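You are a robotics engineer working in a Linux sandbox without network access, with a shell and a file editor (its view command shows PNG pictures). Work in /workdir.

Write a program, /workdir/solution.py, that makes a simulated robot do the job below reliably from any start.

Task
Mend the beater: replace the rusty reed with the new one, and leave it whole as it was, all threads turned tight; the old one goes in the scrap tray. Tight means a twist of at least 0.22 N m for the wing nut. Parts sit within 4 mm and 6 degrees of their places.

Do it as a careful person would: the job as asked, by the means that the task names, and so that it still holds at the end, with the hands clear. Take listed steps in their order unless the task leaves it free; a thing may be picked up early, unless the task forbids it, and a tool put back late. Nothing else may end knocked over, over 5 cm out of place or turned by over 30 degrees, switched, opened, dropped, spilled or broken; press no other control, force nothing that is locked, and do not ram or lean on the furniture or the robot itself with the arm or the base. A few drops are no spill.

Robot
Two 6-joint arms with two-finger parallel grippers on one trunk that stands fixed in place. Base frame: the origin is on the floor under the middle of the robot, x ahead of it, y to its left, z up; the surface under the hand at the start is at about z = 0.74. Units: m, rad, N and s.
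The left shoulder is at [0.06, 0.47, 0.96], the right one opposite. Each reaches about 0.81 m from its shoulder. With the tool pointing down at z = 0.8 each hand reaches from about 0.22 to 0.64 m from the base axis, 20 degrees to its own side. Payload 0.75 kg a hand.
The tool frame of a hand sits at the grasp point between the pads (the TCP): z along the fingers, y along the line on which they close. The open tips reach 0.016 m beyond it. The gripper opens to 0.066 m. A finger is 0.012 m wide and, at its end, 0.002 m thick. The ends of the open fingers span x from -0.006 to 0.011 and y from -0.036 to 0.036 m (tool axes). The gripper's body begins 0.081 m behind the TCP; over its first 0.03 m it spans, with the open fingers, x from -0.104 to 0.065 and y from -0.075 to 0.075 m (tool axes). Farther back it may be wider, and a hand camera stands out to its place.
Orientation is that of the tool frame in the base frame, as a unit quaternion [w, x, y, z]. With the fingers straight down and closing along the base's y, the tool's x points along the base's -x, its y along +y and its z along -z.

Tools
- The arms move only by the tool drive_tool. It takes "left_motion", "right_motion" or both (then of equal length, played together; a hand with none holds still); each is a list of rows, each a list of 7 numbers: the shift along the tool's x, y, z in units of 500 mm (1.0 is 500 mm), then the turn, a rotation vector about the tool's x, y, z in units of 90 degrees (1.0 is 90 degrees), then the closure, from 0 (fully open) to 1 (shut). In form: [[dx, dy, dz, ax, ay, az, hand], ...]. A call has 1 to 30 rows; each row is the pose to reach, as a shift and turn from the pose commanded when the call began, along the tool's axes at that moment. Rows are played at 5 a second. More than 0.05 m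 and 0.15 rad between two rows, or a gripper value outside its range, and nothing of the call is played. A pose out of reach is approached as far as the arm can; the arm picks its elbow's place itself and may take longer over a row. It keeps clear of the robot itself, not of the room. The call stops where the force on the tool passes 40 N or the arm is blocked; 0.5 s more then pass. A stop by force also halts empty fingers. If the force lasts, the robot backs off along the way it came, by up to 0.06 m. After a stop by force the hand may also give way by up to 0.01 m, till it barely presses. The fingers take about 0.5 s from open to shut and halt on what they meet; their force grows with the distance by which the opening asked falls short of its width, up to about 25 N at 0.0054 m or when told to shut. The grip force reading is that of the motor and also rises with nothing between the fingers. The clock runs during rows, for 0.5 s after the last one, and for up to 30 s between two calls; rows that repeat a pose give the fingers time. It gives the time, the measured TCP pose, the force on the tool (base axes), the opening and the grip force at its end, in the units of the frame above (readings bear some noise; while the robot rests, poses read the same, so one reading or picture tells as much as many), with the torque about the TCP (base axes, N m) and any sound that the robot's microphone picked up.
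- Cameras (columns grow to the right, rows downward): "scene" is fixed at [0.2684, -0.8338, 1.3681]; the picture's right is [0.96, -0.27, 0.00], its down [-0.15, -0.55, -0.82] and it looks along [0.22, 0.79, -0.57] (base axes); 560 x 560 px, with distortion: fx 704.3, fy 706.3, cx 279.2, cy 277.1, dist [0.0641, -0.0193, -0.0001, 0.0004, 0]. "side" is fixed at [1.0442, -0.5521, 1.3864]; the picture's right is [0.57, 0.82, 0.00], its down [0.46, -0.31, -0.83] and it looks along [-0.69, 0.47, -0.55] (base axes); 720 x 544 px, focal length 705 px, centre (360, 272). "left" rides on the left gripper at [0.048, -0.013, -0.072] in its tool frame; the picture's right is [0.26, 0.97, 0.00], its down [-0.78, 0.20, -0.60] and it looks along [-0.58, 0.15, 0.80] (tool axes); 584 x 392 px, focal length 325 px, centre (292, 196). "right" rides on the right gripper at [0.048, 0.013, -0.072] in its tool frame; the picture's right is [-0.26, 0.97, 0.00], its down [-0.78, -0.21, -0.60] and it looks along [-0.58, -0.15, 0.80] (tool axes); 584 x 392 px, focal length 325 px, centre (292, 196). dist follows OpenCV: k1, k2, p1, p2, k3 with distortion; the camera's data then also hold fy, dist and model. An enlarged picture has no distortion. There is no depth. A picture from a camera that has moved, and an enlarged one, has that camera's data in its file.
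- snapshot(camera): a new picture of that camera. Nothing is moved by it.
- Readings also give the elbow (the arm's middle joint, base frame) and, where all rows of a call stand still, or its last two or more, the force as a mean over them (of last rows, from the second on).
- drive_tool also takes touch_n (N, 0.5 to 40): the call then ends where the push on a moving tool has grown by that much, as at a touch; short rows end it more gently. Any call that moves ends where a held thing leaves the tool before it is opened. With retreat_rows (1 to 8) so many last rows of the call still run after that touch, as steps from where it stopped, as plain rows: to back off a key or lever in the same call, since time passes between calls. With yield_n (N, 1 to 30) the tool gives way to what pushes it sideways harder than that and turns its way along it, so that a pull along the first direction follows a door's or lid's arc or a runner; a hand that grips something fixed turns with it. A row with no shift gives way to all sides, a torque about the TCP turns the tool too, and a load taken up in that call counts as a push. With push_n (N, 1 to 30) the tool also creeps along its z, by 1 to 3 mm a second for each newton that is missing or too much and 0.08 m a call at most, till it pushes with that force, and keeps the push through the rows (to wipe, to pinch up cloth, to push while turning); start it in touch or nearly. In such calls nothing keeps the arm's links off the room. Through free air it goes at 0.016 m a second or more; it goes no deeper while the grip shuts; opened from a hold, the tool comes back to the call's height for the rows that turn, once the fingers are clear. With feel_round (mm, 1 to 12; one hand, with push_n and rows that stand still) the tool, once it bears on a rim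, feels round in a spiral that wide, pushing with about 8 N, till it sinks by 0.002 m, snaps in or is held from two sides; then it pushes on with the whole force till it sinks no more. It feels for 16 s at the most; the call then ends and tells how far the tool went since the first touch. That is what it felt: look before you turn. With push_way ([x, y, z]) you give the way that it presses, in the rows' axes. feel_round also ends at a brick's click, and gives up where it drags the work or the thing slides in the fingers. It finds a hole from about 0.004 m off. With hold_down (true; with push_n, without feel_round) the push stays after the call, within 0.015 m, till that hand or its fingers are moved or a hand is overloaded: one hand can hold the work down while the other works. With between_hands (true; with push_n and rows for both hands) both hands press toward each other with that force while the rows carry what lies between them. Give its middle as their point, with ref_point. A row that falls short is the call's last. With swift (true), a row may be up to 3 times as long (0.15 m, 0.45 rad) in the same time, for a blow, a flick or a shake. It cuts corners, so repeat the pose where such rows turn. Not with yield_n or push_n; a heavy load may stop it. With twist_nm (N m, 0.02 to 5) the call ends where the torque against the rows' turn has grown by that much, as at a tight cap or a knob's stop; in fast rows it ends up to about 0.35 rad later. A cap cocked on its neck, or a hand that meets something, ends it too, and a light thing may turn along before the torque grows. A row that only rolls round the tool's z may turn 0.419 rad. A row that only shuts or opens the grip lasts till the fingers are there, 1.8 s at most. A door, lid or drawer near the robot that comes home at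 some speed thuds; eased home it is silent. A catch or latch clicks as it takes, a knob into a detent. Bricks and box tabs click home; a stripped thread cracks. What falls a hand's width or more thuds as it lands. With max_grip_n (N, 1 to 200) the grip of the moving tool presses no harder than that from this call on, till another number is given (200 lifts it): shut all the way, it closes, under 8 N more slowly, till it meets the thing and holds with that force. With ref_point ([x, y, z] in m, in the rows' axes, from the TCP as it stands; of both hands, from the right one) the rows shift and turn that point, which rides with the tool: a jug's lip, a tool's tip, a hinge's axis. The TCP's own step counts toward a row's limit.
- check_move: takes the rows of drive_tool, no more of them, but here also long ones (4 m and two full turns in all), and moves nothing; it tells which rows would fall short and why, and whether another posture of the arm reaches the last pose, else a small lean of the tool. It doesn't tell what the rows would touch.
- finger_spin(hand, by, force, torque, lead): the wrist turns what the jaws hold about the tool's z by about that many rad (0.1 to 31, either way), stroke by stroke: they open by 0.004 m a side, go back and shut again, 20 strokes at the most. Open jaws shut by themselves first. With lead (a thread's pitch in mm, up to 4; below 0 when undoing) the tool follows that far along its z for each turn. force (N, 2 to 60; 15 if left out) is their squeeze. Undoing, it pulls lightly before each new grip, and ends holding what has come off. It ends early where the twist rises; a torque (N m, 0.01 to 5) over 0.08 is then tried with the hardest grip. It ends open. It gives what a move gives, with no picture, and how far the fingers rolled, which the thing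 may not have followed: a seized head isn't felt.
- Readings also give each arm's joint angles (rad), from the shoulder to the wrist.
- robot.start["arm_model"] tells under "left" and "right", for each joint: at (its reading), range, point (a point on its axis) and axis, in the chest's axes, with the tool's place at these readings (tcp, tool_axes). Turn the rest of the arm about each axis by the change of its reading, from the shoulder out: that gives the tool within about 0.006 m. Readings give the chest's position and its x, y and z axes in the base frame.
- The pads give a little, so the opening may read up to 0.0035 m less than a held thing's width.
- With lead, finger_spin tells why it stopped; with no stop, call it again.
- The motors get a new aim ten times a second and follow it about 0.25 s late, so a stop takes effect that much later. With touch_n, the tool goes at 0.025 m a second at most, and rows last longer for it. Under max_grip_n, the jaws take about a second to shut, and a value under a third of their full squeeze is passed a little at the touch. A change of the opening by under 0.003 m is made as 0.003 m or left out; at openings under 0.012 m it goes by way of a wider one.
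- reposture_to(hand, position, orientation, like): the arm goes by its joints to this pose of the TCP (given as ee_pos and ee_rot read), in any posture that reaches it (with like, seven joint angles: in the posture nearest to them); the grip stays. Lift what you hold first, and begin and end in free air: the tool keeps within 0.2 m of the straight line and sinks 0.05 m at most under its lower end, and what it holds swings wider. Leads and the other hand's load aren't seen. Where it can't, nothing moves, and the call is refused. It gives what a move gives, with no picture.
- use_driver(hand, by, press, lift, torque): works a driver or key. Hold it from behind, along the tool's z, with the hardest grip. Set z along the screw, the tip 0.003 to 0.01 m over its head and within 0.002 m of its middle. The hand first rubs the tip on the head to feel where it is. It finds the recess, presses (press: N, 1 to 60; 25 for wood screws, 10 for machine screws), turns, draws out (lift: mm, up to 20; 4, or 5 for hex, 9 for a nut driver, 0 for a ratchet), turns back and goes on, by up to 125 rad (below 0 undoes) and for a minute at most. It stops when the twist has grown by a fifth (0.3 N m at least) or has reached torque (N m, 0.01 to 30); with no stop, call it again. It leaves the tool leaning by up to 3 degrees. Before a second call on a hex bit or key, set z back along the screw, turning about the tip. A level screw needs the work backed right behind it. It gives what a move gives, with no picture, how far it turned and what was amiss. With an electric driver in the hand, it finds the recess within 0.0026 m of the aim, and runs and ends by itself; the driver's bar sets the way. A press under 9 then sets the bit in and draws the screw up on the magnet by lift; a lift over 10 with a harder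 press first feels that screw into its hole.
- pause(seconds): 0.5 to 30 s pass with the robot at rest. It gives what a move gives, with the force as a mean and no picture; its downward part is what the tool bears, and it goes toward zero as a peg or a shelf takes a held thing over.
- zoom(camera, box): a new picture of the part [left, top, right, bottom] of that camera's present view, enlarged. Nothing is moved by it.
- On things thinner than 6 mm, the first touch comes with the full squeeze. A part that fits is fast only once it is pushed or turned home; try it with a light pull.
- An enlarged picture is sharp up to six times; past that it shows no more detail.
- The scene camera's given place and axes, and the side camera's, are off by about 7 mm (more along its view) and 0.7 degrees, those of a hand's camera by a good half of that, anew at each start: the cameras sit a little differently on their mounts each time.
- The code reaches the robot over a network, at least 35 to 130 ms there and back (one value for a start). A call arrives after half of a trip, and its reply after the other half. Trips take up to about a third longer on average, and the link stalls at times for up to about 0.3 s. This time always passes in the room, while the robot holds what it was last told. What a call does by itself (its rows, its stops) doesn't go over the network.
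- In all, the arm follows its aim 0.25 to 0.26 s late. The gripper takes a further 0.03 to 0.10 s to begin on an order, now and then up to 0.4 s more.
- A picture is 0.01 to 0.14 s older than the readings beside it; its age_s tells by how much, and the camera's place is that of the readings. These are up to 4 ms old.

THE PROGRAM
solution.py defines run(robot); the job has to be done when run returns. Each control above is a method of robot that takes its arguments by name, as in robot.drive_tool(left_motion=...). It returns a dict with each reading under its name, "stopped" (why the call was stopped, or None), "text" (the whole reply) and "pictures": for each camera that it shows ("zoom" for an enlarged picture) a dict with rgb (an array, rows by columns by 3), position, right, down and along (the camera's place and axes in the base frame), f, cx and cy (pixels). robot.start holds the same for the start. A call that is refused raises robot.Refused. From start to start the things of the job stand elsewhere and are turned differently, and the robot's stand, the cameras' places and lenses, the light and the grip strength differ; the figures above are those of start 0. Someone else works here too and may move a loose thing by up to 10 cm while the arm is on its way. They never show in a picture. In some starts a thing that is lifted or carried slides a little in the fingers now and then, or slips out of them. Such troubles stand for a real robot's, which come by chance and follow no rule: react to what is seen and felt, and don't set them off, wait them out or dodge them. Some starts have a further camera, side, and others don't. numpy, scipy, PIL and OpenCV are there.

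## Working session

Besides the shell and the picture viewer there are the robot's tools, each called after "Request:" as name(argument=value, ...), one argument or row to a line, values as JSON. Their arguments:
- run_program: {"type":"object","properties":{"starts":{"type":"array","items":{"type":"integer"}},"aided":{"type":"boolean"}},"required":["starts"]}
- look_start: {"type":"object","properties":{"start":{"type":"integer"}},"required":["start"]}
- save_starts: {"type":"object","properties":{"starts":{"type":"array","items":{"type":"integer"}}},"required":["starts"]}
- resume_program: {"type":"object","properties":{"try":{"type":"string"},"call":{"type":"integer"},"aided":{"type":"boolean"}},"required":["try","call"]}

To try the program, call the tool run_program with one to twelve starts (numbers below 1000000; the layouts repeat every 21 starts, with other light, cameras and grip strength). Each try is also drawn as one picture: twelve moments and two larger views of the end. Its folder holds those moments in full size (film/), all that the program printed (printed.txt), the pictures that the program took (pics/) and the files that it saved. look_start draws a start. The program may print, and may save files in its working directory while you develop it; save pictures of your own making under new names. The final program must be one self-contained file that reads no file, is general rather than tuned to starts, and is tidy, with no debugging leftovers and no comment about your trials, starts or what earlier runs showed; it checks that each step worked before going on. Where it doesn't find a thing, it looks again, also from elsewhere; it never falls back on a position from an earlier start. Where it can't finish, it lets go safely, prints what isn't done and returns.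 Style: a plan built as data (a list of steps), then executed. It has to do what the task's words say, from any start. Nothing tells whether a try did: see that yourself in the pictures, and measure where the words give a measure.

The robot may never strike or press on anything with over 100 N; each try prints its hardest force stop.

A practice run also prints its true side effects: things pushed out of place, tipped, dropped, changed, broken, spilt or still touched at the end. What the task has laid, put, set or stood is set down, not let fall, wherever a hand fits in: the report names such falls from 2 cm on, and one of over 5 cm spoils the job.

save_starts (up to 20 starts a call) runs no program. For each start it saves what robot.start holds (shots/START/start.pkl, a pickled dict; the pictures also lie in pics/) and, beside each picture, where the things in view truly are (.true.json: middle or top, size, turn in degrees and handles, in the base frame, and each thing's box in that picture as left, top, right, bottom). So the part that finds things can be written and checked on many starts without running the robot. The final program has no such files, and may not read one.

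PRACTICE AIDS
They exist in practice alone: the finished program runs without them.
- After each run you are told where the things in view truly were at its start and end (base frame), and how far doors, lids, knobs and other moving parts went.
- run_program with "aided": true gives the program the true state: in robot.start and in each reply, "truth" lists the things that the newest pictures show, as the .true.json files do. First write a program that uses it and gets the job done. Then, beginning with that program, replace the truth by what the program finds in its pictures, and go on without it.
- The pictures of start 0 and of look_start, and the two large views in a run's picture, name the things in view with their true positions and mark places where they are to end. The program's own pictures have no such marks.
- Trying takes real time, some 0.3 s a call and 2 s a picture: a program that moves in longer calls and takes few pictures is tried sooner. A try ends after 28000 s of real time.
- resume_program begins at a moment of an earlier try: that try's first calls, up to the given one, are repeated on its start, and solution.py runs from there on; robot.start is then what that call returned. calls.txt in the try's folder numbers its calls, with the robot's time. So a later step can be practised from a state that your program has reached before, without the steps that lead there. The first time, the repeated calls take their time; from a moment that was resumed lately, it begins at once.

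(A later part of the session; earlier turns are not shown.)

```bash
cd /workdir; cat src/d_vision.py
```

```text
# ---------------------------------------------------------------- seeing

def likeness(colour, rgb):
    """From 0 to 1: how well pixel values go with a colour's name."""
    r, g, b = np.moveaxis(np.log(np.asarray(rgb, np.float32) + 6), -1, 0)
    green = np.minimum(g - r, g - b + 0.04)
    measure = {"wood": lambda: np.minimum((r - g) / 0.12, (r - 3.6) / 0.3),
               "blue": lambda: (b - r - 0.2) / 0.3,
               "mat": lambda: green / 0.1,
               "metal": lambda: 1.3 - green / 0.1,
               "grey": lambda: np.minimum(1.3 - green / 0.1, 2 - np.abs(r - b) / 0.2),
               "dark": lambda: (4.5 - np.maximum(np.maximum(r, g), b)) / 0.3}[colour]()
    return np.clip(measure, 0, 1)


def blocked(eye, points, solids, swell=0.0):
    """Which of the sight lines from the eye to the points pass through one of the solids."""
    hit = np.zeros(len(points), bool)
    for shape, where in solids:
        own_eye, ways = (eye - where[:3, 3]) @ where[:3, :3], (points - eye) @ where[:3, :3]
        for part in shape:
            start = part.planes[:, :3] @ own_eye + part.planes[:, 3] - swell
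            rate = ways @ part.planes[:, :3].T
            rate[np.abs(rate) < 1e-9] = 1e-9
            share = -start / rate
            enter = np.where(rate < 0, share, 0).max(axis=1).clip(0)
            leave = np.where(rate > 0, share, 1).min(axis=1).clip(None, 1)
            hit |= enter < leave
    return hit


class View:
    """A picture, free of distortion, and the camera that took it."""

    def __init__(self, picture, camera):
        self.camera = camera
        self.focal = np.array([picture["f"], picture.get("fy", picture["f"])], float)
        self.centre = np.array([picture["cx"], picture["cy"]], float)
        rgb = np.ascontiguousarray(picture["rgb"])
        if np.any(picture.get("dist", 0)):
            lens = np.array([[self.focal[0], 0, self.centre[0]], [0, self.focal[1], self.centre[1]], [0, 0, 1]])
            rgb = cv2.undistort(rgb, lens, np.asarray(picture["dist"], float))
        self.centre -= 0.5
        self.rgb = rgb.astype(np.float32)
        self.size = np.array(rgb.shape[1::-1])
        self.blurred = {}

    def pixels(self, points, eye=None):
        local = at(inv(self.camera.pose if eye is None else eye), points)
        return local[..., :2] / np.maximum(local[..., 2:], 1e-3) * self.focal + self.centre

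    def inside(self, pixels, margin=3):
        return np.all((pixels > margin) & (pixels < self.size - 1 - margin), axis=-1)

    def read(self, pixels, image=None):
        grid = pixels.reshape(len(pixels), -1, 2).astype(np.float32)
        image = self.rgb if image is None else image
        values = cv2.remap(image, grid, None, cv2.INTER_LINEAR, borderMode=cv2.BORDER_CONSTANT)
        return values.reshape(pixels.shape[:-1] + image.shape[2:])

    def tint(self, colour, blur):
        """The blurred likeness of the picture to a colour and to the mat."""
        if (colour, blur) not in self.blurred:
            both = np.dstack([likeness(colour, self.rgb), likeness("mat", self.rgb)])
            self.blurred[colour, blur] = cv2.GaussianBlur(both, (0, 0), blur * 0.6)
        return self.blurred[colour, blur]

    def hidden(self, points, margin=0.0):
        """Which of the points the robot or a thing hides from the camera."""
        eye = self.camera.pose[:3, 3]
        things = [thing for thing in self.camera.belief.things if thing is not self.camera.parent]
        rough = [solid for thing in things if thing.name in ROBOT_PARTS for solid in thing.solids()]
        fine = [solid for thing in things if thing.name not in ROBOT_PARTS for solid in thing.solids()]
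        return blocked(eye, points, rough, margin) | blocked(eye, points, fine, -0.1 * MM)


ROBOT_PARTS = ("left", "right", "finger")


class Marks:
    """Points on those edges of a thing that a view should show."""

    def __init__(self, view, thing, spacing=5, anywhere=False):
        self.view, self.thing = view, thing
        where = thing.pose
        eye = at(inv(where), view.camera.pose[:3, 3])
        a, b, n1, n2 = np.moveaxis(np.concatenate([part.edges for part in thing.shape]), 1, 0)
        part = np.concatenate([[i] * len(p.edges) for i, p in enumerate(thing.shape)]).astype(int)
        front1, front2 = (np.sum(unit(eye - a) * n, axis=1) for n in (n1, n2))
        outline = (front1 > 0) != (front2 > 0)
        crease = (np.minimum(front1, front2) > 0.12) & (np.sum(n1 * n2, axis=1) < 0.5)
        along, out = unit(b - a), unit(n1 + n2)
        side = unit(np.cross(along, eye - a))
        side *= np.sign(np.sum(side * out, axis=1))[:, None]
        inset = np.array([p.rounding for p in thing.shape])[part, None] * (
            np.where(outline[:, None], side, out) - n1 - n2)
        length = np.linalg.norm(unit(a - eye) - unit(b - eye), axis=1) * view.focal[0] * (outline | crease)
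        counts = np.diff(np.cumsum(np.minimum(length / spacing, 100)).astype(int), prepend=0)
        edge = np.repeat(np.arange(len(a)), counts)
        share = (np.arange(len(edge)) - (np.cumsum(counts) - counts)[edge] + 0.5) / counts[edge]
        points = (a + inset)[edge] + (b - a)[edge] * share[:, None]
        probes = at(where, points + out[edge] * MM)
        if anywhere:
            keep = ~blocked(view.camera.pose[:3, 3], probes, [(thing.shape, where)], -0.1 * MM)
        else:
            keep = view.inside(view.pixels(probes), 5)
            keep[keep] = ~view.hidden(probes[keep], 0 if thing.name == "finger" else 0.7 * MM)
        self.edge, self.points, self.count = edge[keep], points[keep], int(keep.sum())
        self.along, self.side, self.outline = along[self.edge], side[self.edge], outline[self.edge]
        self.colours = np.array([p.colour for p in thing.shape])[part[self.edge]]
        self.lengthwise = np.abs(self.along[:, 1]) > 0.9
        eye, beside = view.camera.pose[:3, 3], at(where, self.points + 2.5 * MM * self.side)
        behind = [solid for other in view.camera.belief.things for solid in other.solids()
                  if other.shape[0].colour == thing.shape[0].colour]
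        self.stark = self.outline & ~blocked(eye, eye + 3 * (beside - eye), behind)

    def lay(self):
        """Their pixels, with unit steps along the edge and outward across it."""
        steps = np.stack([0 * self.along, self.along, self.side]) * 1e-4
        here, ahead, out = self.view.pixels(at(self.thing.pose, self.points + steps))
        tangent = unit(ahead - here)
        normal = tangent[:, ::-1] * (1, -1)
        return here, tangent, normal * np.sign(np.sum(normal * (out - here), axis=1))[:, None]

    def match(self, reach):
        """Look for each point's edge in the picture, up to so many pixels across it."""
        here, tangent, self.normal = self.lay()
        steps = np.arange(-reach - 4, reach + 4.1, 0.5)
        grid = (here[:, None, None] + self.normal[:, None, None] * steps[:, None, None]
                + tangent[:, None, None] * np.array([-2, -0.7, 0.7, 2])[:, None])
        profile = self.view.read(np.clip(grid, 0, self.view.size - 1)).mean(axis=2)
        smooth = cv2.GaussianBlur(profile, (5, 1), 1.0)
        slope = np.linalg.norm(smooth[:, 9:-7] - smooth[:, 7:-9], axis=2)
        inner, outer = profile[:, 3:-13], profile[:, 13:-3]
        strength = np.linalg.norm(np.log(inner + 12) - np.log(outer + 12), axis=2)
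        worth = np.minimum(slope / 8, 1) * (0.3 + np.tanh(strength / 0.4)) * (1 + slope / 200)
        for colour in set(self.colours):
            mine = self.colours == colour
            anyway = 0.7 if colour == "metal" else 0.05       # metal mirrors what is round it
            worth[mine] *= anyway + (1 - anyway) * likeness(colour, inner[mine])
            rim = mine & self.outline
            if colour in ("wood", "blue"):
                worth[rim] *= 1 - 0.5 * likeness(colour, outer[rim])
            if colour == "grey":
                worth[rim] *= 0.15 + 0.85 * likeness("mat", outer[rim])
        peak = (slope[:, 1:-1] >= slope[:, :-2]) & (slope[:, 1:-1] > slope[:, 2:])
        worth = worth[:, 1:-1] * peak
        best = np.argmax(worth * np.exp(-0.5 * (steps[9:-9] / (0.8 * reach)) ** 2), axis=1)
        row = np.arange(self.count)
        low, top, high = (slope[row, best + k] for k in range(3))
        offset = steps[9:-9][best] + 0.25 * np.clip((low - high) / np.minimum(low - 2 * top + high, -1e-6), -1, 1)
        self.target = here + self.normal * offset[:, None]
        self.worth = np.clip(worth[row, best] - 0.1, 0, 1)

    def misfit(self):
        """Pixels by which the points miss their edges, how that changes with the thing's pose, and their weights."""
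        camera, where = self.view.camera.pose, self.thing.pose
        points = at(where, self.points)
        local = at(inv(camera), points)
        miss = np.sum((self.view.pixels(points) - self.target) * self.normal, axis=1)
        across = self.normal * self.view.focal / local[:, 2:]
        rate = np.c_[across, -np.sum(across * local[:, :2], axis=1) / local[:, 2]] @ camera[:3, :3].T
        self.per_mm = self.view.focal[0] / local[:, 2] * MM
        shared = np.bincount(self.edge)[self.edge] * (0.2 ** 2 + (0.15 * self.per_mm) ** 2) / 2
        weight = self.worth * np.where(self.outline, 1, 0.5) / (0.5 ** 2 + shared)
        return miss, np.c_[rate, np.cross(points - where[:3, 3], rate)], weight

    def hits(self):
        """For each point of the outline, whether it lies on an edge of the picture."""
        miss = self.misfit()[0]
        return ((np.abs(miss) < np.maximum(1.2, 0.5 * self.per_mm)) & (self.worth > 0.15))[self.outline]


def say_of(marks):
    """Weights for the points of outlines: the few on a long thing's ends count for more than those on its sides."""
    lengthwise = np.concatenate([m.lengthwise[m.outline] for m in marks] + [[]]) > 0
    say = np.where(lengthwise, 1, np.clip(0.7 * lengthwise.sum() / max((~lengthwise).sum(), 1), 1, 4))
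    return say * len(say) / max(say.sum(), 1)


class Sighting:
    """The belief as it would be if these things show in the view near where a step of the errors takes them."""

    def __init__(self, view, things, step, reach):
        belief = view.camera.belief
        before = belief.state()
        self.marks, self.surprise, cov = [], 0.0, before[1]
        for reach in [r for r in (12, 8, 5) if r < reach + 2] + [4, 3, 2.5]:
            belief.restore(before, step)
            self.marks = [marks for marks in (Marks(view, thing) for thing in things) if marks.count]
            for marks in self.marks:
                marks.match(reach)
            for _ in range(3 if self.marks else 0):
                info, pull = np.zeros_like(cov), np.zeros(len(cov))
                for marks in self.marks:
                    miss, rate, weight = marks.misfit()
                    weight *= np.where(marks.stark | (reach < 5), 1, 0.05) / (1 + (miss / (0.3 * reach)) ** 2) ** 2
                    rates = marks.thing.rates_from(view.camera)
                    info += rates.T @ (rate.T * weight @ rate) @ rates
                    pull -= rates.T @ (rate.T @ (miss * weight))
                keep = np.linalg.inv(np.eye(len(cov)) + info @ before[1])
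                force = keep @ (info @ step + pull)
                step, cov = before[1] @ force, before[1] @ keep
                self.surprise = float(step @ force)
                belief.restore(before, step)
        hits = np.concatenate([marks.hits() for marks in self.marks] + [[]])
        say = say_of(self.marks)
        self.count, self.share = len(hits), hits @ say / max(len(hits), 1)
        self.score = self.count * (1.6 * self.share - 0.6) - 0.5 * self.surprise
        self.step, self.state = step, (belief.state()[0], (cov + cov.T) / 2)
        belief.restore(before)


def guesses(view, things, keep=6):
    """Steps of the errors to begin a fit from: none, and where that is too unsure, the best by the colours."""
    cov, pivot = view.camera.belief.cov, things[0].pose[:3, 3]
    found = [(np.zeros(len(cov)), 3.0)]
    marks = [m for m in (Marks(view, thing, 4, anywhere=True) for thing in things) if m.outline.any()]
    if not marks:
        return found
    rates = things[0].rates_from(view.camera)
    spread = rates @ cov @ rates.T + 1e-12 * np.eye(6)
    root, chance = np.linalg.cholesky(spread), np.random.default_rng(0)
    slide = unit(np.linalg.solve(root, np.r_[things[0].pose[:3, 1], 0, 0, 0]))
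    points = np.concatenate([at(m.thing.pose, m.points[m.outline]) for m in marks])
    normals = np.concatenate([m.lay()[2][m.outline] for m in marks])
    colours = np.concatenate([m.colours[m.outline] for m in marks])
    odds = say_of(marks) * (0.15 + view.inside(view.pixels(points), -20))
    some = chance.choice(len(points), 100, p=odds / odds.sum())
    points, normals, colours = points[some], normals[some], colours[some]

    def pixels(draws):
        steps = draws @ root.T
        axes = Rotation.from_rotvec(steps[:, 3:]).as_matrix()
        return view.pixels((points - pivot) @ axes.transpose(0, 2, 1) + pivot + steps[:, None, :3])

    def rated(draws, blur):
        here, score = pixels(draws), -0.15 * np.sum(draws ** 2, axis=1)
        for colour in set(colours):
            mine, image = colours == colour, view.tint(colour, blur)
            inner, outer = (view.read(here[:, mine] + s * blur * normals[mine], image) for s in (-1, 1))
            score += np.sum(inner[..., 0] * (1.05 - outer[..., 0] + 0.6 * outer[..., 1]) - 0.5 * inner[..., 1], axis=1)
        return here, score

    draws = chance.normal(size=(40, 6))
    unsure = np.median(np.linalg.norm(pixels(draws) - pixels(0 * draws[:1]), axis=2))
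    found = [(np.zeros(len(cov)), float(np.clip(2.5 * unsure, 3, 8)))]
    if unsure < 2.5:
        return found
    size = np.ptp(view.pixels(points), axis=0).max()
    blur = int(np.clip(min(unsure / 3, size / 6), 2, 12))
    draws = 1.25 * chance.normal(size=(int(np.clip(150 * (unsure / blur) ** 2, 600, 6000)), 6))
    here, score = rated(draws, blur)
    for _ in range(keep):
        best = np.argmax(score)
        score[np.abs(here - here[best]).mean(axis=(1, 2)) < 1.5 * blur] = -np.inf
        draw = draws[best]
        for fine in np.maximum(blur // np.array([1, 1, 2, 2, 3, 12]), 2):
            for near in (chance.normal(size=(200, 6)) * min(1.2 * fine / unsure, 0.6), np.outer(np.linspace(-4, 4, 81), slide)):
                near = draw + np.r_[near, np.zeros((1, 6))]
                draw = near[np.argmax(rated(near, fine)[1])]
        found.append((cov @ rates.T @ np.linalg.solve(spread, root @ draw), 12))
    return found


def sight(view, things):
    """The best sighting of things that belong together; a poor one is tried again, shifted along their length."""
    best = max((Sighting(view, things, step, reach) for step, reach in guesses(view, things)), key=lambda s: s.score)
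    cov, rates = view.camera.belief.cov, things[0].pose[:3, 1] @ things[0].rates_from(view.camera)[:3]
    spread = np.sqrt(rates @ cov @ rates)
    if 0.5 < best.share < 0.9 and spread > 0.8 * MM:
        shifts = np.array([-3, -2, -1, 1, 2, 3]) * min(spread, 2.5 * MM)
        others = [Sighting(view, things, best.step + cov @ rates * shift / spread ** 2, 4) for shift in shifts]
        best = max([best] + others, key=lambda s: s.score)
    return best
```

```bash
cd /workdir; cat src/e_arm.py src/f_bench.py
```

```text
# ---------------------------------------------------------------- the arms

UPPER_ARM, FOREARM, HAND_LENGTH = np.array([0.0595, 0, 0.3]), 0.3, 0.2
JOINT_AXES = np.array([Z, Y, Y, Z, Y, Z])
JOINT_RANGE = np.array([(-1.7, 1.7), (-1.2, 1.17), (0.55, 2.7), (-1.9, 1.9), (0.3, 2.12), (-2.92, 2.92)])
WEIGHTS = {1: ((0.02, 0, 0.2), 8.0), 2: ((0, 0, 0.15), 7.0), 5: ((0.01, 0, 0.09), 6.0)}    # link: where, N
DROOP = np.array([0, 20, 9, 0, 0, 0]) * 1e-3            # rad by which the joints rest beyond their aim,
DRAG = np.array([1.6, 13, 6, 2.8, 2.5, 4]) * 1e-3       # by which they trail it,
JERK = np.array([1.2, 3, 3.5, 2, 2.5, 2.5]) * 1e-3      # and by which a small step of theirs comes out amiss
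RUN_UP = np.array([7, 10, 12, 10, 10, 10]) * 1e-3       # rad that they must move to come to rest alike each time
SLACK = np.array([0.8, 1, 1.2, 2.5, 2, 1.5]) * 1e-3     # rad of the readings' error that change with posture
ROLL = np.eye(6)[5]
WRIST_REACH, FULL_OPENING = 0.59, 0.066
FINGER_TIP = np.array([3.6, 0, 15.4]) * MM
DOWN = turned(Y * np.pi)


def links(q):
    """The frames after each of the six joints, and the tool's, from the shoulder."""
    frames, here = [], np.eye(4)
    for angle, axis, reach in zip(q, JOINT_AXES, (0 * Z, 0 * Z, UPPER_ARM, FOREARM * Z, 0 * Z, 0 * Z)):
        here = here @ pose(reach, turn(axis * angle))
        frames.append(here)
    return np.array(frames + [here @ pose(HAND_LENGTH * Z)])


def joint_rates(frames, point):
    """How a point of the tool shifts, and the tool turns, with each joint."""
    axes = np.einsum("jab,jb->ja", frames[:6, :3, :3], JOINT_AXES)
    return np.r_[np.cross(axes, point - frames[:6, :3, 3]).T, axes.T]


def joints_for(tool):
    """Joint angles for a tool pose seen from the shoulder, elbow up; the arm is straight where it is too far."""
    wrist = tool[:3, 3] - HAND_LENGTH * tool[:3, 2]
    out, upper = np.hypot(*wrist[:2]), norm(UPPER_ARM)
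    bend = np.arccos(np.clip((wrist @ wrist - upper ** 2 - FOREARM ** 2) / (2 * upper * FOREARM), -1, 1))
    kink = np.arctan2(UPPER_ARM[0], UPPER_ARM[2])
    lean = np.arctan2(out, wrist[2]) - np.arctan2(FOREARM * np.sin(bend), upper + FOREARM * np.cos(bend))
    q = [np.arctan2(wrist[1], wrist[0]), lean - kink, bend + kink]
    rest = (turn(Z * q[0]) @ turn(Y * (q[1] + q[2]))).T @ tool[:3, :3]
    return np.r_[q, np.arctan2(rest[1, 2], rest[0, 2]), np.arccos(np.clip(rest[2, 2], -1, 1)),
                 np.arctan2(rest[2, 1], -rest[2, 0])]


def ease_of(q):
    """How far (rad) the joints stay from their limits; below zero they are beyond them."""
    return min((q - JOINT_RANGE[:, 0]).min(), (JOINT_RANGE[:, 1] - q).min())


class Arm(Thing):
    """An arm, as the tool's true pose. Its value: the joint readings' offsets, their slack, and their sag by load."""

    def __init__(self, belief, side, link):
        self.link, self.sign = link, 1 if side == "left" else -1
        self.shoulder = np.array([0.06, 0.47 * self.sign, 0.96])
        foot = Thing(belief, "shoulder", value=pose(self.shoulder), doubt=doubts(1.2, 1.2, 0.15))
        doubt = np.r_[0.024, 0.02, 0.02, 0.06, 0.045, 0.055, SLACK, 0, 0.0012, 0.003, 0.008, 0.008, 0]
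        super().__init__(belief, side, PALM, foot, np.zeros(18), doubt)
        usual, rates = links((0.8 * -self.sign, 0.45, 1.2, 0, 1.45, 0)), np.zeros((3, len(belief.cov)))
        rates[:, self.slot][:, :6] = joint_rates(usual, usual[-1, :3, 3])[:3]
        belief.measure(rates, np.zeros(3), np.full(3, 10 * MM))      # the offsets turn the tool more than they shift it
        self.fingers = [Thing(belief, "finger", finger(s), self) for s in (-1, 1)]
        s = -self.sign
        mount = np.c_[(-0.256 * s, 0.9667, 0), (-0.7757, -0.2054 * s, -0.5967), (-0.5768, -0.1527 * s, 0.8025)]
        mount = pose((0.048, 0.0129 * s, -0.0723), Rotation.from_matrix(mount).as_matrix())
        self.camera = Thing(belief, side + " camera", (), self, mount, doubts(2.4, 2.4, 0.3, 0.3))
        self.camera.loosen_along_z(4.5 * MM)
        self.joints = self.aim = self.cached = self.load = self.held_width = None
        self.offset, self.way, self.opening = DROOP.copy(), np.zeros(6), FULL_OPENING

    stepped = staticmethod(np.add)

    def read(self, reply):
        """Take in the readings."""
        q = np.array(reply[self.name + "_joint angles"])[[0, 1, 3, 4, 5, 6]]
        q *= (-1, 1, 1, -1, 1, -1) if self.name == "left" else 1
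        frames = links(q)
        rates = joint_rates(frames, frames[-1, :3, 3])[:3]
        miss = reply[self.name + "_ee_pos"] - self.shoulder - frames[-1, :3, 3]
        q += rates.T @ np.linalg.solve(rates @ rates.T + 0.02 * np.eye(3), miss)
        if self.joints is not None:
            kept = np.exp(-norm((q - self.joints) * (1, 1, 1, 1, 1, 0.1)) / 0.4 - 0.01)
            scale = np.ones(len(self.belief.cov))
            scale[self.slot][6:12] = kept
            self.belief.cov *= np.outer(scale, scale)
            self.value = self.value * scale[self.slot]
            self.loosen(np.r_[np.zeros(6), SLACK * np.sqrt(1 - kept ** 2), np.zeros(6)])
        self.joints, self.cached = q, None
        self.torques = sum(joint_rates(frames, at(frames[i], where))[2] * -weight * (np.arange(6) <= i)
                           for i, (where, weight) in WEIGHTS.items()) - (0, 6, 2.7, 0, 0, 0)
        self.width, self.twist = reply[self.name + "_width"], -frames[-1, :3, 2] @ reply[self.name + "_torque"]
        for s, thing in zip((-1, 1), self.fingers):
            thing.value = pose(Y * s * self.width / 2)

    @property
    def errors(self):
        return self.value[:6] + self.value[6:12] + self.value[12:] * self.torques

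    @property
    def frames(self):
        if self.cached is None or self.cached[0] is not self.value:
            self.cached = self.value, links(self.joints + self.errors)
        return self.parent.pose @ self.cached[1]

    @property
    def pose(self):
        return self.frames[-1]

    def own_rates(self):
        rates = joint_rates(self.frames, np.zeros(3))
        return np.c_[rates, rates, rates * self.torques]

    def solids(self, q=None):
        frames = self.frames if q is None else self.parent.pose @ links(q + self.errors)
        return [(PALM, frames[-1])] + [(shape, frames[i]) for i, shape in LINKS.items()]

    def finger_solids(self, tool, opening):
        return [(thing.shape, tool @ pose(Y * s * opening / 2)) for s, thing in zip((-1, 1), self.fingers)]

    def body(self, q):
        """The arm with its fingers and its load, as they would be at these readings."""
        solids = self.solids(q)
        move = solids[0][1] @ inv(self.pose)
        riders = [thing for thing in self.belief.things if thing is not self and thing.rides_on(self)]
        return solids + [(shape, move @ where) for thing in riders for shape, where in thing.solids()]

    def solve(self, target):
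        """The joint readings at which the tool would truly be at this pose."""
        return joints_for(inv(self.parent.pose) @ target) - self.errors

    def ease(self, target):
        return ease_of(self.solve(target))

    def hoisted(self, target, height):
        """The pose so far above another, drawn in where the arm is too short."""
        target = raised(target, height)
        wrist = at(target, -HAND_LENGTH * Z) - self.shoulder
        excess = max(np.hypot(*wrist[:2]) - np.sqrt(max(WRIST_REACH ** 2 - wrist[2] ** 2, 0.04)), 0)
        return pose(-excess * unit(wrist * (1, 1, 0))) @ target

    def commanded(self, aim=None):
        return pose(self.shoulder) @ links(self.aim if aim is None else aim)[-1]

    def synchronise(self):
        """Make the commanded pose a known one."""
        self.aim, self.offset = self.joints - DROOP, DROOP.copy()
        x, y, z, w = Rotation.from_matrix(self.commanded()[:3, :3]).as_quat()
        self.link.call("reposture_to", hand=self.name, position=self.commanded()[:3, 3].tolist(),
                       orientation=[float(v) for v in (w, x, y, z)])

    def drive(self, aims, openings=None, **options):
        """Play joint aims, a row each; gives why the robot stopped, if it did."""
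        openings = np.broadcast_to(self.opening if openings is None else openings, len(aims))
        for first in range(0, len(aims), 30):
            start, rows, spin = inv(self.commanded()), [], np.zeros(3)
            for aim, opening in zip(aims[first:first + 30], openings[first:]):
                step = start @ self.commanded(aim)
                short = turn_of(step)
                spin = min(short, short - 2 * np.pi * unit(short), key=lambda v: norm(v - spin))
                rows.append(np.r_[step[:3, 3] / 0.5, spin / (np.pi / 2), 1 - opening / FULL_OPENING].tolist())
                last, self.opening = aim, float(opening)
            stopped = self.link.call("drive_tool", **{self.name + "_motion": rows}, **options)["stopped"]
            self.aim = self.joints - self.offset if stopped else last
            if stopped:
                return stopped
        return None

    def follow(self, path, holds=1, free=True, **options):
        """Lead the joints through readings, aiming past each by what its friction keeps back."""
        aims, here, before = [], self.joints, self.aim
        for q in path:
            moves = np.abs(q - here) > 0.0012
            self.way, here = np.where(moves, np.sign(q - here), self.way), np.where(moves, q, here)
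            aim = here - self.offset + DRAG * self.way
            step = gap(self.commanded(before), self.commanded(aim))
            count = int(max(norm(step[:3]) / 0.047, norm(step[3:]) / 0.14)) + 1
            aims += [before + (aim - before) * (i + 1) / count for i in range(count)]
            before = aim
        stopped = self.drive(aims + [before] * holds, **options)
        if free and not stopped:
            self.offset = self.joints - self.aim + DRAG * self.way
        return stopped

    def line(self, *targets, speed=0.1, **options):
        """Take the tool straight through poses (m/s)."""
        path = []
        for start, target in zip((self.pose,) + targets, targets):
            step = gap(start, target)
            count = int(max(norm(step[:3]) / speed, norm(step[3:]) / min(6 * speed, 0.55)) * 5) + 1
            path += [self.solve(nudged(start, step * (i + 1) / count)) for i in range(count)]
        if any(np.abs(b - a).max() > 0.6 or ease_of(b) < -0.15 for a, b in zip([self.joints] + path, path)):
            raise Trouble(f"the {self.name} arm cannot go straight there")
        return self.follow(path, **options)

    def swing(self, route, speed=0.2):
        """Take the joints straight through these readings."""
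        path = []
        for start, end in zip([self.joints] + route, route):
            distance = norm(links(end)[-1, :3, 3] - links(start)[-1, :3, 3])
            count = int(max(distance / speed, np.abs(end - start).max() / 0.6) * 5) + 1
            path += list(np.linspace(start, end, count + 1)[1:])
        self.offset = (self.offset + DROOP) / 2
        return self.follow(path)

    def rolled(self, angle, pace=0.4):
        """Aims that turn the tool about its own axis, by so many rad a row at most."""
        return list(np.linspace(self.aim, self.aim + ROLL * angle, int(abs(angle) / pace) + 2)[1:])

    def grip(self, opening, rows=1, **options):
        return self.drive([self.aim] * rows, opening, **options)

    def misses(self, target, points):
        """By how much points of the tool and its turn miss a pose, and how that changes with each joint."""
        frames = self.frames
        now = at(frames[-1], points)
        rates = [joint_rates(frames, point) for point in now]
        return (np.r_[(at(target, points) - now).ravel(), gap(frames[-1], target)[3:]],
                np.concatenate([r[:3] for r in rates] + [rates[0][3:]]))

    def settle(self, target, points=((0, 0, 0),), across=0.8, up=1.5, lean=1.0, tries=8):
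        """Work the tool's points to within so many mm of their places, by as few joints as will do."""
        allowed = np.r_[np.tile((across, across, up), len(points)) * MM, [lean * DEG] * 3]
        for attempt in range(tries + 1):
            miss, rates = self.misses(target, points)
            miss, rates = miss / allowed, rates / allowed[:, None]
            if attempt == tries or np.linalg.norm(miss.reshape(-1, 3), axis=1).max() < 1:
                break
            choices = []
            for used in itertools.product((0, 1), repeat=6):
                part = rates * used
                step = np.linalg.solve(part.T @ part + 100 * np.eye(6), part.T @ miss)
                jerk = JERK * np.where(np.sign(step) == self.way, 1, 1.6)
                if any(used) and np.all(np.abs(step[np.flatnonzero(used)]) > 0.0012):
                    choices.append((norm(part @ step - miss) ** 2 + 0.5 * np.sum((part * jerk) ** 2), step))
            if not choices:
                break
            self.follow([self.joints + min(choices, key=lambda c: c[0])[1]])
        return np.linalg.norm(miss.reshape(-1, 3), axis=1).max()

    def approach(self, target, points, across, tries=5):
        """Come down to a pose, the same way again and again, until the tool's points land within so many mm."""
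        q = self.solve(target)
        back = self.solve(raised(target, 0.009)) - q
        way = np.where(back > 0, -1, 1)
        back = -way * np.maximum(np.abs(back), RUN_UP)
        aim = q - self.offset + DRAG * way
        for attempt in range(tries):
            ramp = [aim + back * share for share in (0.8, 0.6, 0.45, 0.3, 0.15, 0, 0)]
            stopped = self.drive([aim + back - 2 * DRAG * way] * 2 + ramp)
            if stopped:
                return stopped
            self.way, self.offset = way, self.joints - aim + DRAG * way
            miss = (at(target, points) - at(self.pose, points)) / MM
            if np.hypot(*miss.T[:2]).max() < across * (1 + 0.1 * attempt) and np.abs(miss[:, 2]).max() < 1.6:
                break
            aim = aim + (q - self.joints) * (0.7 if attempt else 1)
        return None


class Link:
    """The robot, with both arms kept up to date from each of its replies."""

    def __init__(self, robot, belief):
        self.robot, self.reply = robot, robot.start
        self.arms = [Arm(belief, side, self) for side in ("left", "right")]
        for arm in self.arms:
            arm.read(robot.start)

    def call(self, tool, **arguments):
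        reply = getattr(self.robot, tool)(**arguments)
        if "left_ee_pos" in reply:
            self.reply = reply
            for arm in self.arms:
                arm.read(reply)
        return reply


# ---------------------------------------------------------------- the bench and how it is watched

TABLE_HEIGHT = 0.74
CAP_SEAT, REED_SEAT, BLOCK_SEAT = pose(Z * 0.111), pose(Z * 0.030), pose(Z * 0.010)
STUD_SPAN, STUD_TOP, THREAD_TOP, NUT_SEAT = 0.129, 0.147, 0.141, 0.135
CELL, MAP_CORNER, MAP_SIZE = 0.005, np.array([0.1, -0.6]), (140, 240)


def corners(things):
    return np.concatenate([at(thing.pose, part.corners) for thing in things for part in thing.shape])


class Mat:
    """A map of where the bare mat has been seen."""

    cells = np.dstack([np.moveaxis(np.indices(MAP_SIZE), 0, 2) * CELL + MAP_CORNER, np.full(MAP_SIZE, TABLE_HEIGHT)])

    def __init__(self):
        self.bare = np.zeros(MAP_SIZE, np.uint8)

    def add(self, view):
        colours = view.read(view.pixels(self.cells), cv2.GaussianBlur(view.rgb, (0, 0), 1.2))
        green = (likeness("mat", colours) > 0.7) & (colours[..., 1] > 35)
        self.bare |= cv2.morphologyEx(green.astype(np.uint8), cv2.MORPH_OPEN, np.ones((3, 3)))

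    def add_under(self, thing):
        own = at(inv(thing.pose), self.cells)[..., :2]
        self.bare |= np.all(np.abs(own) < thing.shape[0].corners[:, :2].max(axis=0) + 0.012, axis=2)

    def margins(self, shape, places):
        """How far inside the mat a shape stays at each of these poses."""
        bare = cv2.morphologyEx(self.bare, cv2.MORPH_CLOSE, np.ones((3, 3)))
        depth = cv2.distanceTransform(np.pad(bare, 1), cv2.DIST_L2, 5)[1:-1, 1:-1] * CELL
        dots, places = np.concatenate([part.dots for part in shape]), np.array(places)
        points = dots @ places[:, :2, :3].transpose(0, 2, 1) + places[:, None, :2, 3]
        cells = np.clip(((points - MAP_CORNER) / CELL).round().astype(int), 0, np.array(MAP_SIZE) - 1)
        return depth[cells[..., 0], cells[..., 1]].min(axis=1)


class Bench:
    """The arms, the cameras and the things of the job."""

    def __init__(self, robot):
        self.belief = belief = Belief()
        self.link, self.mat = Link(robot, belief), Mat()
        self.arms = self.left, self.right = self.link.arms
        picture = robot.start["pictures"]["scene"]
        axes = Rotation.from_matrix(np.c_[picture["right"], picture["down"], picture["along"]]).as_matrix()
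        self.scene = Thing(belief, "scene camera", value=pose(picture["position"], axes), doubt=doubts(5, 5, 0.5, 0.5))
        self.scene.loosen_along_z(9 * MM)
        self.lenses = {camera: View(robot.start["pictures"][camera.name.split()[0]], camera)
                       for camera in (self.scene, self.left.camera, self.right.camera)}
        self.table = Thing(belief, "table", value=pose(Z * TABLE_HEIGHT), doubt=doubts(up=1.5))
        self.frame = Thing(belief, "beater", FRAME, self.table)
        self.cap = Thing(belief, "cap", CAP, self.frame, CAP_SEAT, doubts(0.1))
        self.nuts = {name: Thing(belief, name + " nut", NUT, self.frame, pose((0, s * STUD_SPAN, NUT_SEAT)), doubts(yaw=3))
                     for name, s in (("left", 1), ("right", -1))}
        self.old_reed = Thing(belief, "rusty reed", reed_shape("dark"), self.frame, REED_SEAT, doubts(0.3))
        self.block = Thing(belief, "reed block", BLOCK, self.table)
        self.new_reed = Thing(belief, "new reed", reed_shape("blue"), self.block, BLOCK_SEAT, doubts(0.7, 0.3, 0.3, 0.3))
        self.tray = Thing(belief, "scrap tray", TRAY, self.table)
        for thing in (self.frame, self.block, self.tray):
            self.mark_found(thing, False)

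    def mark_found(self, thing, found):
        for other in self.belief.things:
            if other.rides_on(thing):
                other.found = found

    def base_of(self, thing):
        """What stands on the table, or is held, and bears a thing."""
        return thing if thing.parent is self.table or thing.parent in self.arms else self.base_of(thing.parent)

    def group(self, thing):
        """What is looked for to tell where a thing is."""
        if thing is self.frame:
            return [thing] + [self.cap] * (self.cap.parent is thing)
        if thing is self.block:
            return [self.new_reed] * (self.new_reed.parent is thing) + [thing]
        return [thing]

    def view(self, camera, points=None):
        """A new picture; with points, enlarged round them as far as that shows more."""
        name, lens = camera.name.split()[0], self.lenses[camera]
        if points is not None:
            pixels = np.clip(lens.pixels(points), 0, lens.size)
            scale = lens.focal[0] / np.linalg.norm(points - camera.pose[:3, 3], axis=1).mean()
            times = min((lens.size / (np.ptp(pixels, axis=0) + 0.03 * scale)).min(), 3000 / scale, 6)
            if times > 1.25:
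                half = lens.size / times / 2
                middle = np.clip((pixels.min(axis=0) + pixels.max(axis=0)) / 2, half, lens.size - half)
                window = [int(v) for v in np.r_[middle - half, middle + half].round()]
                return View(self.link.call("zoom", camera=name, box=window)["pictures"]["zoom"], camera)
        return View(self.link.call("snapshot", camera=name)["pictures"][name], camera)

    def see(self, view, things, need=0.6, least=15):
        """Take in what the view tells of things that belong together; gives whether they showed."""
        if sum(Marks(view, thing).count for thing in things) < least:
            return False
        sighting = sight(view, things)
        good = sighting.count >= least and sighting.share >= need and sighting.surprise < 45
        if good:
            self.belief.restore(sighting.state)
        return good

    def see_again(self, view, thing, doubt, pivot=None, need=0.6):
        """The same for a thing that may have been moved by about so much since it was last seen."""
        before, things = self.belief.state(), self.group(thing)
        if sum(Marks(view, thing).count for thing in things) < 15:
            return False
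        fits = []
        for share in (0, 0.2, 1):
            self.belief.restore(before)
            thing.loosen(share * doubt, pivot)
            fits.append((sight(view, things), self.belief.state()))
        best = max(fit.score for fit, _ in fits)
        self.belief.restore(next(state for fit, state in fits if fit.score + 0.08 * fit.count + 3 > best))
        if self.see(view, things, need):
            return True
        self.belief.restore(before)
        return False

    def look(self, camera, *things, points=None):
        """Take a picture of things, or of points on them; gives whether all of them showed."""
        view = self.view(camera, corners(things) if points is None else points)
        return all([self.see(view, self.group(thing)) for thing in things])

    def search(self, view, thing, near, reach):
        """Look for a thing that stands on the table, outward from a pose."""
        before, was_found = self.belief.state(), thing.found
        self.mark_found(thing, True)

        def tried(place, doubt):
            self.belief.restore(before)
            thing.place(flat(*place[:2, 3], 0, yaw_of(place)), doubt, self.table)
            if not view.inside(view.pixels(thing.pose[:3, 3]), -40):
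                return None
            sighting = sight(view, self.group(thing))
            self.belief.restore(sighting.state)
            sighting.place = thing.pose
            whole = view.inside(view.pixels(corners([thing]))).mean() > 0.45 and thing.pose[0, 3] > 0.2
            return sighting if whole and sighting.count > 40 and sighting.share > 0.4 else None

        step, best = 0.06 if thing.shape is NUT else 0.12, None
        places = itertools.product(np.arange(-4, 5) * step, np.arange(-4, 5) * step, np.array([0, 40, -40, 90]) * DEG)
        for x, y, yaw in sorted(places, key=lambda p: np.hypot(*p[:2]) + 0.12 * abs(p[2])):
            if np.hypot(x, y) <= reach and 0.2 < near[0, 3] + x < 0.7 and not (best and best.share > 0.8):
                sighting = tried(pose((x, y, 0)) @ near @ turned(Z * yaw), doubts(0.37 * step / MM, yaw=14))
                again = sighting and tried(sighting.place, doubts(0.12 * step / MM, yaw=4))
                best = max(filter(None, (best, sighting, again)), key=lambda s: s.score, default=None)
        found = best is not None and best.share > 0.62
        self.belief.restore(best.state if found else before)
        self.mark_found(thing, was_found or found)
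        return found
```

```bash
cd /workdir; cat src/g_moves.py src/h_plans.py
```

```text
# ---------------------------------------------------------------- getting about

HOIST, HOISTS = 0.045, sorted(itertools.product(range(6), repeat=2), key=sum)


def hand(place=(0, 0, 0), heading=0.0, lean=0.0):
    """A tool pose with the fingers down, then swung toward where the camera looks."""
    return flat(*place, heading) @ turned(-Y * lean) @ DOWN


class Mover(Bench):
    """Takes the arms about without touching anything, and finds places to look from."""

    def __init__(self, robot):
        super().__init__(robot)
        self.keep_out = []

    def other(self, arm):
        return self.right if arm is self.left else self.left

    def surroundings(self, *skipped):
        """All solids but those of these things and of what rides on them."""
        things = [thing for thing in self.belief.things if not any(thing.rides_on(skip) for skip in skipped)]
        return [solid for thing in things for solid in thing.solids()] + [(FURNITURE, self.table.pose)] + self.keep_out

    def route(self, arm, target):
        """Joint readings that lead to a pose with room to spare, the lowest such way; or None."""
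        bases = [thing for thing in self.belief.things if thing.parent is self.table and thing.found] + [self.other(arm)]
        obstacles = [[solid for thing in self.belief.things if thing.rides_on(base) for solid in thing.solids()]
                     for base in bases] + [[(FURNITURE, self.table.pose)]] + [[solid] for solid in self.keep_out]
        obstacles, end = [Solids(solids) for solids in obstacles], arm.solve(target)

        def rooms(q):
            body = Solids(arm.body(q))
            return np.array([body.room(obstacle) for obstacle in obstacles])

        ends = [(links(q)[-1, :2, 3], rooms(q)) for q in (arm.joints, end)]
        if ends[1][1].min() < -0.002 or ease_of(end) < -0.05:
            return None

        @functools.cache
        def clear(a, b):
            count = int(max(norm(links(a)[-1, :3, 3] - links(b)[-1, :3, 3]) / 0.02, np.abs(np.subtract(b, a)).max() / 0.12))
            for q in np.linspace(a, b, count + 2)[1:]:
                need = np.minimum(*(room + 0.2 * norm(links(q)[-1, :2, 3] - place) for place, room in ends))
                if np.any(rooms(q) < np.minimum(need, 0.028) - 0.003):
                    return False
            return True

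        for detour in ([], [self.rest_pose(arm)]):
            for up, down in HOISTS:
                stops = ([arm.hoisted(arm.pose, HOIST * (i + 1)) for i in range(up)] + detour
                         + [arm.hoisted(target, HOIST * (down - i)) for i in range(down)])
                route = [np.clip(arm.solve(stop), *JOINT_RANGE.T) for stop in stops] + [end]
                if all(clear(tuple(a), tuple(b)) for a, b in zip([arm.joints] + route, route)):
                    return route
        return None

    def travel(self, arm, target):
        route = self.route(arm, target)
        if route is None and self.rest(self.other(arm)):
            route = self.route(arm, target)
        if route is None:
            raise Trouble(f"the {arm.name} arm finds no free way")
        self.check(arm, arm.swing(route, 0.12 if arm.load else 0.22))

    def check(self, arm, stopped):
        if stopped:
            raise Trouble(f"the {arm.name} arm was stopped: {stopped}")

    @staticmethod
    def rest_pose(arm):
        return hand((0.3, 0.38 * arm.sign, 1.1), -50 * DEG * arm.sign, 8 * DEG)

    def rest(self, arm):
        """Take an empty hand out of the way; gives whether it moved."""
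        away = norm(gap(arm.pose, self.rest_pose(arm))[:3]) > 0.05 and not arm.load
        route = away and self.route(arm, self.rest_pose(arm))
        if route:
            self.check(arm, arm.swing(route, 0.25))
        return bool(route)

    def vantage(self, arm, points, heading, slope, distance, also=()):
        """A free tool pose from which the arm's camera sees the points well.

        It looks, as nearly as may be, along that heading, by that slope off the vertical and from that far."""
        around, lens, mount = Solids(self.surroundings(arm) + list(also)), self.lenses[arm.camera], arm.camera.value
        screens, middle = self.other(arm).solids(), (points.min(axis=0) + points.max(axis=0)) / 2
        changes = itertools.product((0, 15, -15, 30, -30, 50, -50, 75, -75, 110, -110, 180), (0, -12, 12, -25, 25),
                                    (1, 1.2, 0.85, 1.45, 1.8), (0.4, 0.2, 0))
        costs = {change: abs(change[0]) / 60 + abs(change[1]) / 25 + abs(np.log(change[2])) * 2.5 for change in changes}
        best, best_cost = None, np.inf
        for (swerve, tip, scale, above), cost in sorted(costs.items(), key=lambda item: item[1]):
            if cost >= best_cost:
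                break
            way = mount[:3, :3] @ unit(Z - above * Y)
            axes = hand((0, 0, 0), heading + swerve * DEG, slope + tip * DEG - np.arccos(way[2]))[:3, :3]
            eye = middle - axes @ way * distance * scale
            tool = pose(eye - axes @ mount[:3, 3], axes)
            if arm.ease(tool) > 0.03:
                shown = lens.inside(lens.pixels(points, tool @ mount), 15)
                shown &= ~blocked(eye, points, screens + arm.finger_solids(tool, arm.width), 0.002)
                cost += 4 * (1 - shown.mean())
                if cost < best_cost and Solids(arm.body(arm.solve(tool))).room(around) > 0.025:
                    best, best_cost = tool, cost
        return best

    def go_to_look(self, arm, points, heading, slope, distance, also=()):
        """Take an arm's camera to such a place; gives whether there was one."""
        tool = self.vantage(arm, points, heading, slope, distance, also)
        route = tool is not None and self.route(arm, tool)
        if route:
            self.check(arm, arm.swing(route))
        return bool(route)

    def find(self, thing, near, reach=0.15):
        """Search for a thing round a pose: with the scene camera, then with each hand's from several sides."""
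        region = near[:3, 3] + min(reach, 0.15) * np.array([X, -X, Y, -Y])
        for side in (None, 0, -70, 70):
            for arm in sorted(self.arms, key=lambda arm: norm(arm.shoulder - near[:3, 3])):
                if side is None:
                    view = self.view(self.scene, region + Z * 0.05 if reach < 0.2 else None)
                elif not arm.load and self.go_to_look(arm, region, (side - 30 * arm.sign) * DEG, 30 * DEG, 0.36):
                    view = self.view(arm.camera)
                else:
                    continue
                if self.search(view, thing, near, reach):
                    return
                if side is None and not self.rest(arm) and not self.rest(self.other(arm)):
                    break
        raise Trouble(f"the {thing.name} is not to be found")


# ---------------------------------------------------------------- choosing grasps and places

def pinches(top, depth, offsets=(0,)):
    """Ways to hold a long thing across its thickness: the tool's pose on it, and what speaks against that.

    The fingers reach so many mm below its top, or as far as the hand's body lets them."""
    found = []
    for offset, lean, heading in itertools.product(offsets, range(-24, 37, 6), (90, -90)):
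        tool = hand((0, offset * MM, 0), heading * DEG, lean * DEG) @ pose(-FINGER_TIP)
        clearance = min(at(tool, part.corners)[:, 2].min() for part in PALM) / MM
        reach = min(depth - 5 * abs(np.sin(lean * DEG)), clearance - 9)
        cost = 0.3 * (lean / 45) ** 2 + 0.3 * (offset / 60) ** 2 + 0.1 * (lean < 0) + 0.015 * (depth - reach)
        found.append((raised(tool, (top - reach) * MM), cost))
    return found


class Handling:
    """How a kind of thing is held, how far it is lifted out of its seat and how much room it takes on the mat."""

    def __init__(self, grasps, width, spare, lift, space=()):
        self.grasps, self.width, self.opening, self.lift, self.space = grasps, width, width + spare, lift, space


REED_DEPTH, CRAMPED = 36, 2.0
FOR_FRAME = Handling(pinches(135, 21), 0.034, 0.024, 0.012)
FOR_CAP = Handling(pinches(24, 20.5), 0.034, 0.022, 0.05, [box(25, 154, (3, 60)), box(52, 30, (3, 80)), box(78, 30, (80, 200))])
FOR_REED = Handling(pinches(90, REED_DEPTH, (0, -20, 20, -40, 40, -60, 60)), 0.012, 0.028, 0.04)
FOR_NUT = Handling([(hand(Z * 0.0185, heading), 0) for heading in (0, np.pi)], 0.04, 0.013, 0.03, [box(20, 46, (3, 40))])
TRAY_FLOOR, TRAY_SIDE, REED_HEIGHT, LAST_LEAN = 0.004, 0.0595, 0.09, 76 * DEG


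class Planner(Mover):
    """Works out which arm holds what, how, and where things are put."""

    def handling(self, thing):
        return (FOR_FRAME if thing is self.frame else FOR_CAP if thing is self.cap
                else FOR_NUT if thing.shape is NUT else FOR_REED)

    def seat(self, thing):
        """Where a part is put on the frame; a nut, at the start of its thread."""
        if thing.shape is NUT:
            return pose((0, STUD_SPAN if thing is self.nuts["left"] else -STUD_SPAN, THREAD_TOP))
        return CAP_SEAT if thing is self.cap else REED_SEAT

    def neighbours(self, *things):
        """What stands on the table besides these things."""
        return Solids([solid for solid in self.surroundings(*self.arms, *things) if solid[0] is not FURNITURE])

    def choose(self, thing, stations, gone=(), near=()):
        """The cost, arm and grasp that best serve to hold a thing at all these poses; None if there is none.

        What is gone will be out of the way by then; the fingers may come close to what is near.
        A cost of CRAMPED or more means that there is next to no room or reach to spare."""
        handling, options = self.handling(thing), []
        held = thing.parent in self.arms
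        for arm in [thing.parent] if held else self.arms:
            for grasp, cost in [(inv(thing.value), 0)] if held else handling.grasps:
                eases = (arm.ease(place @ grasp) for place in stations)
                eases = list(itertools.takewhile(lambda ease: ease > -0.02, eases))
                if len(eases) == len(stations):
                    options.append((cost + max(0.35 - min(eases), 0) + CRAMPED * (min(eases) < 0.06), arm, grasp))
        if not options:
            return None
        wide = Solids(self.surroundings(*self.arms, thing, *gone))
        close = self.neighbours(thing, *gone, *near)
        found = []
        for cost, arm, grasp in sorted(options, key=lambda option: option[0])[:30]:
            rooms = (min(Solids(arm.solids(arm.solve(place @ grasp))).room(wide),
                         Solids(arm.finger_solids(place @ grasp, handling.opening)).room(close) + 0.005)
                     for place in stations)
            rooms = list(itertools.takewhile(lambda room: room > 0.002 * (not held), rooms))
            if len(rooms) == len(stations):
                found.append((cost + CRAMPED * (min(rooms) < 0.007), arm, grasp))
                if min(rooms) >= 0.007:
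                    break
        return min(found, key=lambda option: option[0], default=None)

    def ways_out(self, thing, place):
        """A thing's poses from its place out into the free; a reed leaves the frame over the posts, to the front."""
        if self.handling(thing) is FOR_REED and norm(gap(self.frame.pose @ REED_SEAT, place)[:3]) < 0.02:
            return [place, raised(place, 0.091), pose(-0.045 * self.frame.pose[:3, 0]) @ raised(place, 0.105)]
        return [place, raised(place, self.handling(thing).lift)]

    def spot(self, thing, gone=(), reserved=()):
        """The cost, arm and grasp for laying a thing aside, and the free place on the mat for it; or None."""
        here, space = thing.pose, self.handling(thing).space
        yaws = np.arange(0, 360, 45) * DEG if thing.shape is NUT else yaw_of(here) + np.arange(-60, 61, 15) * DEG
        places = [flat(x, here[1, 3] + y, self.table.pose[2, 3], yaw) for x in np.arange(0.2, 0.62, 0.015)
                  for y in np.arange(-0.3, 0.31, 0.02) for yaw in yaws]
        margins = self.mat.margins(thing.shape, places)
        around = Solids(self.surroundings(*self.arms, thing, *gone) + list(reserved))
        ranked = sorted((norm(gap(here, place) * (1, 1, 0, 0, 0, 0.1 * (thing is self.cap))) + 4 * max(0.035 - margin, 0), i)
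                        for i, (place, margin) in enumerate(zip(places, margins)) if margin > 0.012)
        free = (places[i] for _, i in ranked if Solids([(space, places[i])]).room(around) > 0.002)
        start = [] if thing.parent in self.arms else self.ways_out(thing, here)
        found = []
        for place in itertools.islice(free, 60 if start else 2000):
            choice = self.choose(thing, start + [place, raised(place, 0.03)], gone)
            found += [choice + (place,)] if choice else []
            if sum(option[0] < CRAMPED for option in found) >= (8 if start else 40) or (choice and choice[0] < 0.1):
                break
        return min(found, key=lambda option: option[0], default=None)

    def tipping(self, place, side, lean):
        """The shifts of the open hand by which a reed that leans in the tray is let down on the lower finger's tip."""
        def edge(angle):
            return REED_HEIGHT * (side * np.sin(angle) * self.tray.pose[:3, 0] + np.cos(angle) * Z)
        reed = self.old_reed
        depth = REED_HEIGHT - at(inv(reed.value), FINGER_TIP)[2] if reed.parent in self.arms else REED_DEPTH * MM
        out = max(depth - 0.015, 0) * place[:3, 2]
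        first = lean + np.arcsin((FULL_OPENING - FOR_REED.width) / 2 / REED_HEIGHT)
        return [pose(out + edge(angle) - edge(first)) @ place for angle in np.linspace(first, LAST_LEAN, 4)]

    def scrap_place(self, gone=()):
        """The cost, arm and grasp for the rusty reed, where it is leant in the tray and how it is let down; or None."""
        reed, found = self.old_reed, []
        start = [] if reed.parent in self.arms else self.ways_out(reed, reed.pose)
        for side, lean, flip in itertools.product((1, -1), np.array((20, 8)) * DEG, (0, np.pi)):
            foot = (-side * (TRAY_SIDE - 0.012), 0, TRAY_FLOOR + 0.004 * np.sin(lean))
            place = self.tray.pose @ pose(foot, turn(Y * side * lean) @ turn(Z * flip))
            path = self.tipping(place, side, lean)
            choice = self.choose(reed, start + [raised(place, 0.04), place, path[-1]], gone, [self.tray])
            found += [(choice[0] + 0.1 * (lean < 0.2),) + choice[1:] + (place, path)] if choice else []
        return min(found, key=lambda option: option[0], default=None)

    def seat_for(self, part, gone=()):
        """The cost, arm and grasp for putting a part on the frame, and its seat, any way round; or None."""
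        start = [] if part.parent in self.arms else self.ways_out(part, part.pose)
        seats = [self.seat(part) @ turned(Z * yaw * DEG) for yaw in range(0, 360, 30 if part.shape is NUT else 180)]
        choices = [(self.choose(part, start + self.ways_out(part, self.frame.pose @ seat), gone), seat) for seat in seats]
        return min((choice + (seat,) for choice, seat in choices if choice), key=lambda option: option[0], default=None)

    def slide_choice(self, place):
        """The cost, arm and grasp for sliding the beater to a place, and a pose to pass on the way; or None."""
        here, around = self.frame.pose, self.neighbours(self.frame)

        def room(a, b):
            return min(Solids([(FRAME, nudged(a, gap(a, b) * share))]).room(around) for share in (0.25, 0.5, 0.75, 1))

        passes = [pose(Y * aside) @ nudged(here, gap(here, place) * share)
                  for aside in (0, 0.01, -0.01, 0.022, -0.022, 0.035, -0.035) for share in (0.5, 0.25, 0.75)]
        rooms = [min(room(here, via), room(place, via), 0.02) for via in passes]
        choice = max(rooms) > min(0.008, 0.7 * room(here, here), 0.7 * room(place, place)) and self.choose(
            self.frame, [here, raised(here, 0.02), place])
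        return choice + (passes[np.argmax(rooms)],) if choice else None

    def effort(self):
        """What speaks against doing the job with the beater where it is."""
        nuts, total = list(self.nuts.values()), 0.0
        for plan in ([lambda nut=nut: self.choose(nut, self.ways_out(nut, nut.pose)) for nut in nuts]
                     + [lambda: self.seat_for(self.new_reed, nuts + [self.cap, self.old_reed]),
                        lambda: self.scrap_place(nuts + [self.cap]), lambda: self.spot(self.cap, nuts)]):
            choice = plan()
            if choice is None:
                return np.inf
            total += choice[0]
        return total

    def work_place(self):
        """Where on the mat the arms can best work on the beater; None if that is where it stands."""
        here, kept = self.frame.pose, self.frame.value
        places = [flat(x, here[1, 3] + y, here[2, 3], yaw * DEG) for x in np.arange(0.35, 0.5, 0.01)
                  for y in np.arange(-0.12, 0.121, 0.015) for yaw in (0, 10, -10, 20, -20)]

        def drawback(place):
            points = at(place, (STUD_SPAN * Y, -STUD_SPAN * Y, 0 * Y))[:, :2]
            far = np.array([np.linalg.norm(points - arm.shoulder[:2], axis=1) for arm in self.arms])
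            return (5 * np.maximum(far[:, :2].min(axis=0) - 0.53, 0).sum() + 3 * np.maximum(far[:, 2] - 0.58, 0).sum()
                    + norm(gap(here, place) * (0.5, 0.5, 0, 0, 0, 0.3)))

        around = self.neighbours(self.frame)
        places = [place for place, margin in zip(places, self.mat.margins(FRAME[:1], places)) if margin > 0]
        free = (place for place in sorted(places, key=drawback) if Solids([(FRAME, place)]).room(around) > 0.015)
        found = [(self.effort(), None)]
        for place in itertools.islice(free, 40):
            if len(found) > 4 or found[0][0] < 0.3:
                break
            choice = self.slide_choice(place)
            self.frame.value = inv(self.table.pose) @ place
            effort = self.effort() + choice[0] + 0.2 if choice else np.inf
            self.frame.value = kept
            found += [(effort, place)] * bool(effort < np.inf)
        effort, place = min(found, key=lambda option: option[0])
        if effort == np.inf:
            raise Trouble("there is no place where the arms reach all parts of the beater")
        return place
```

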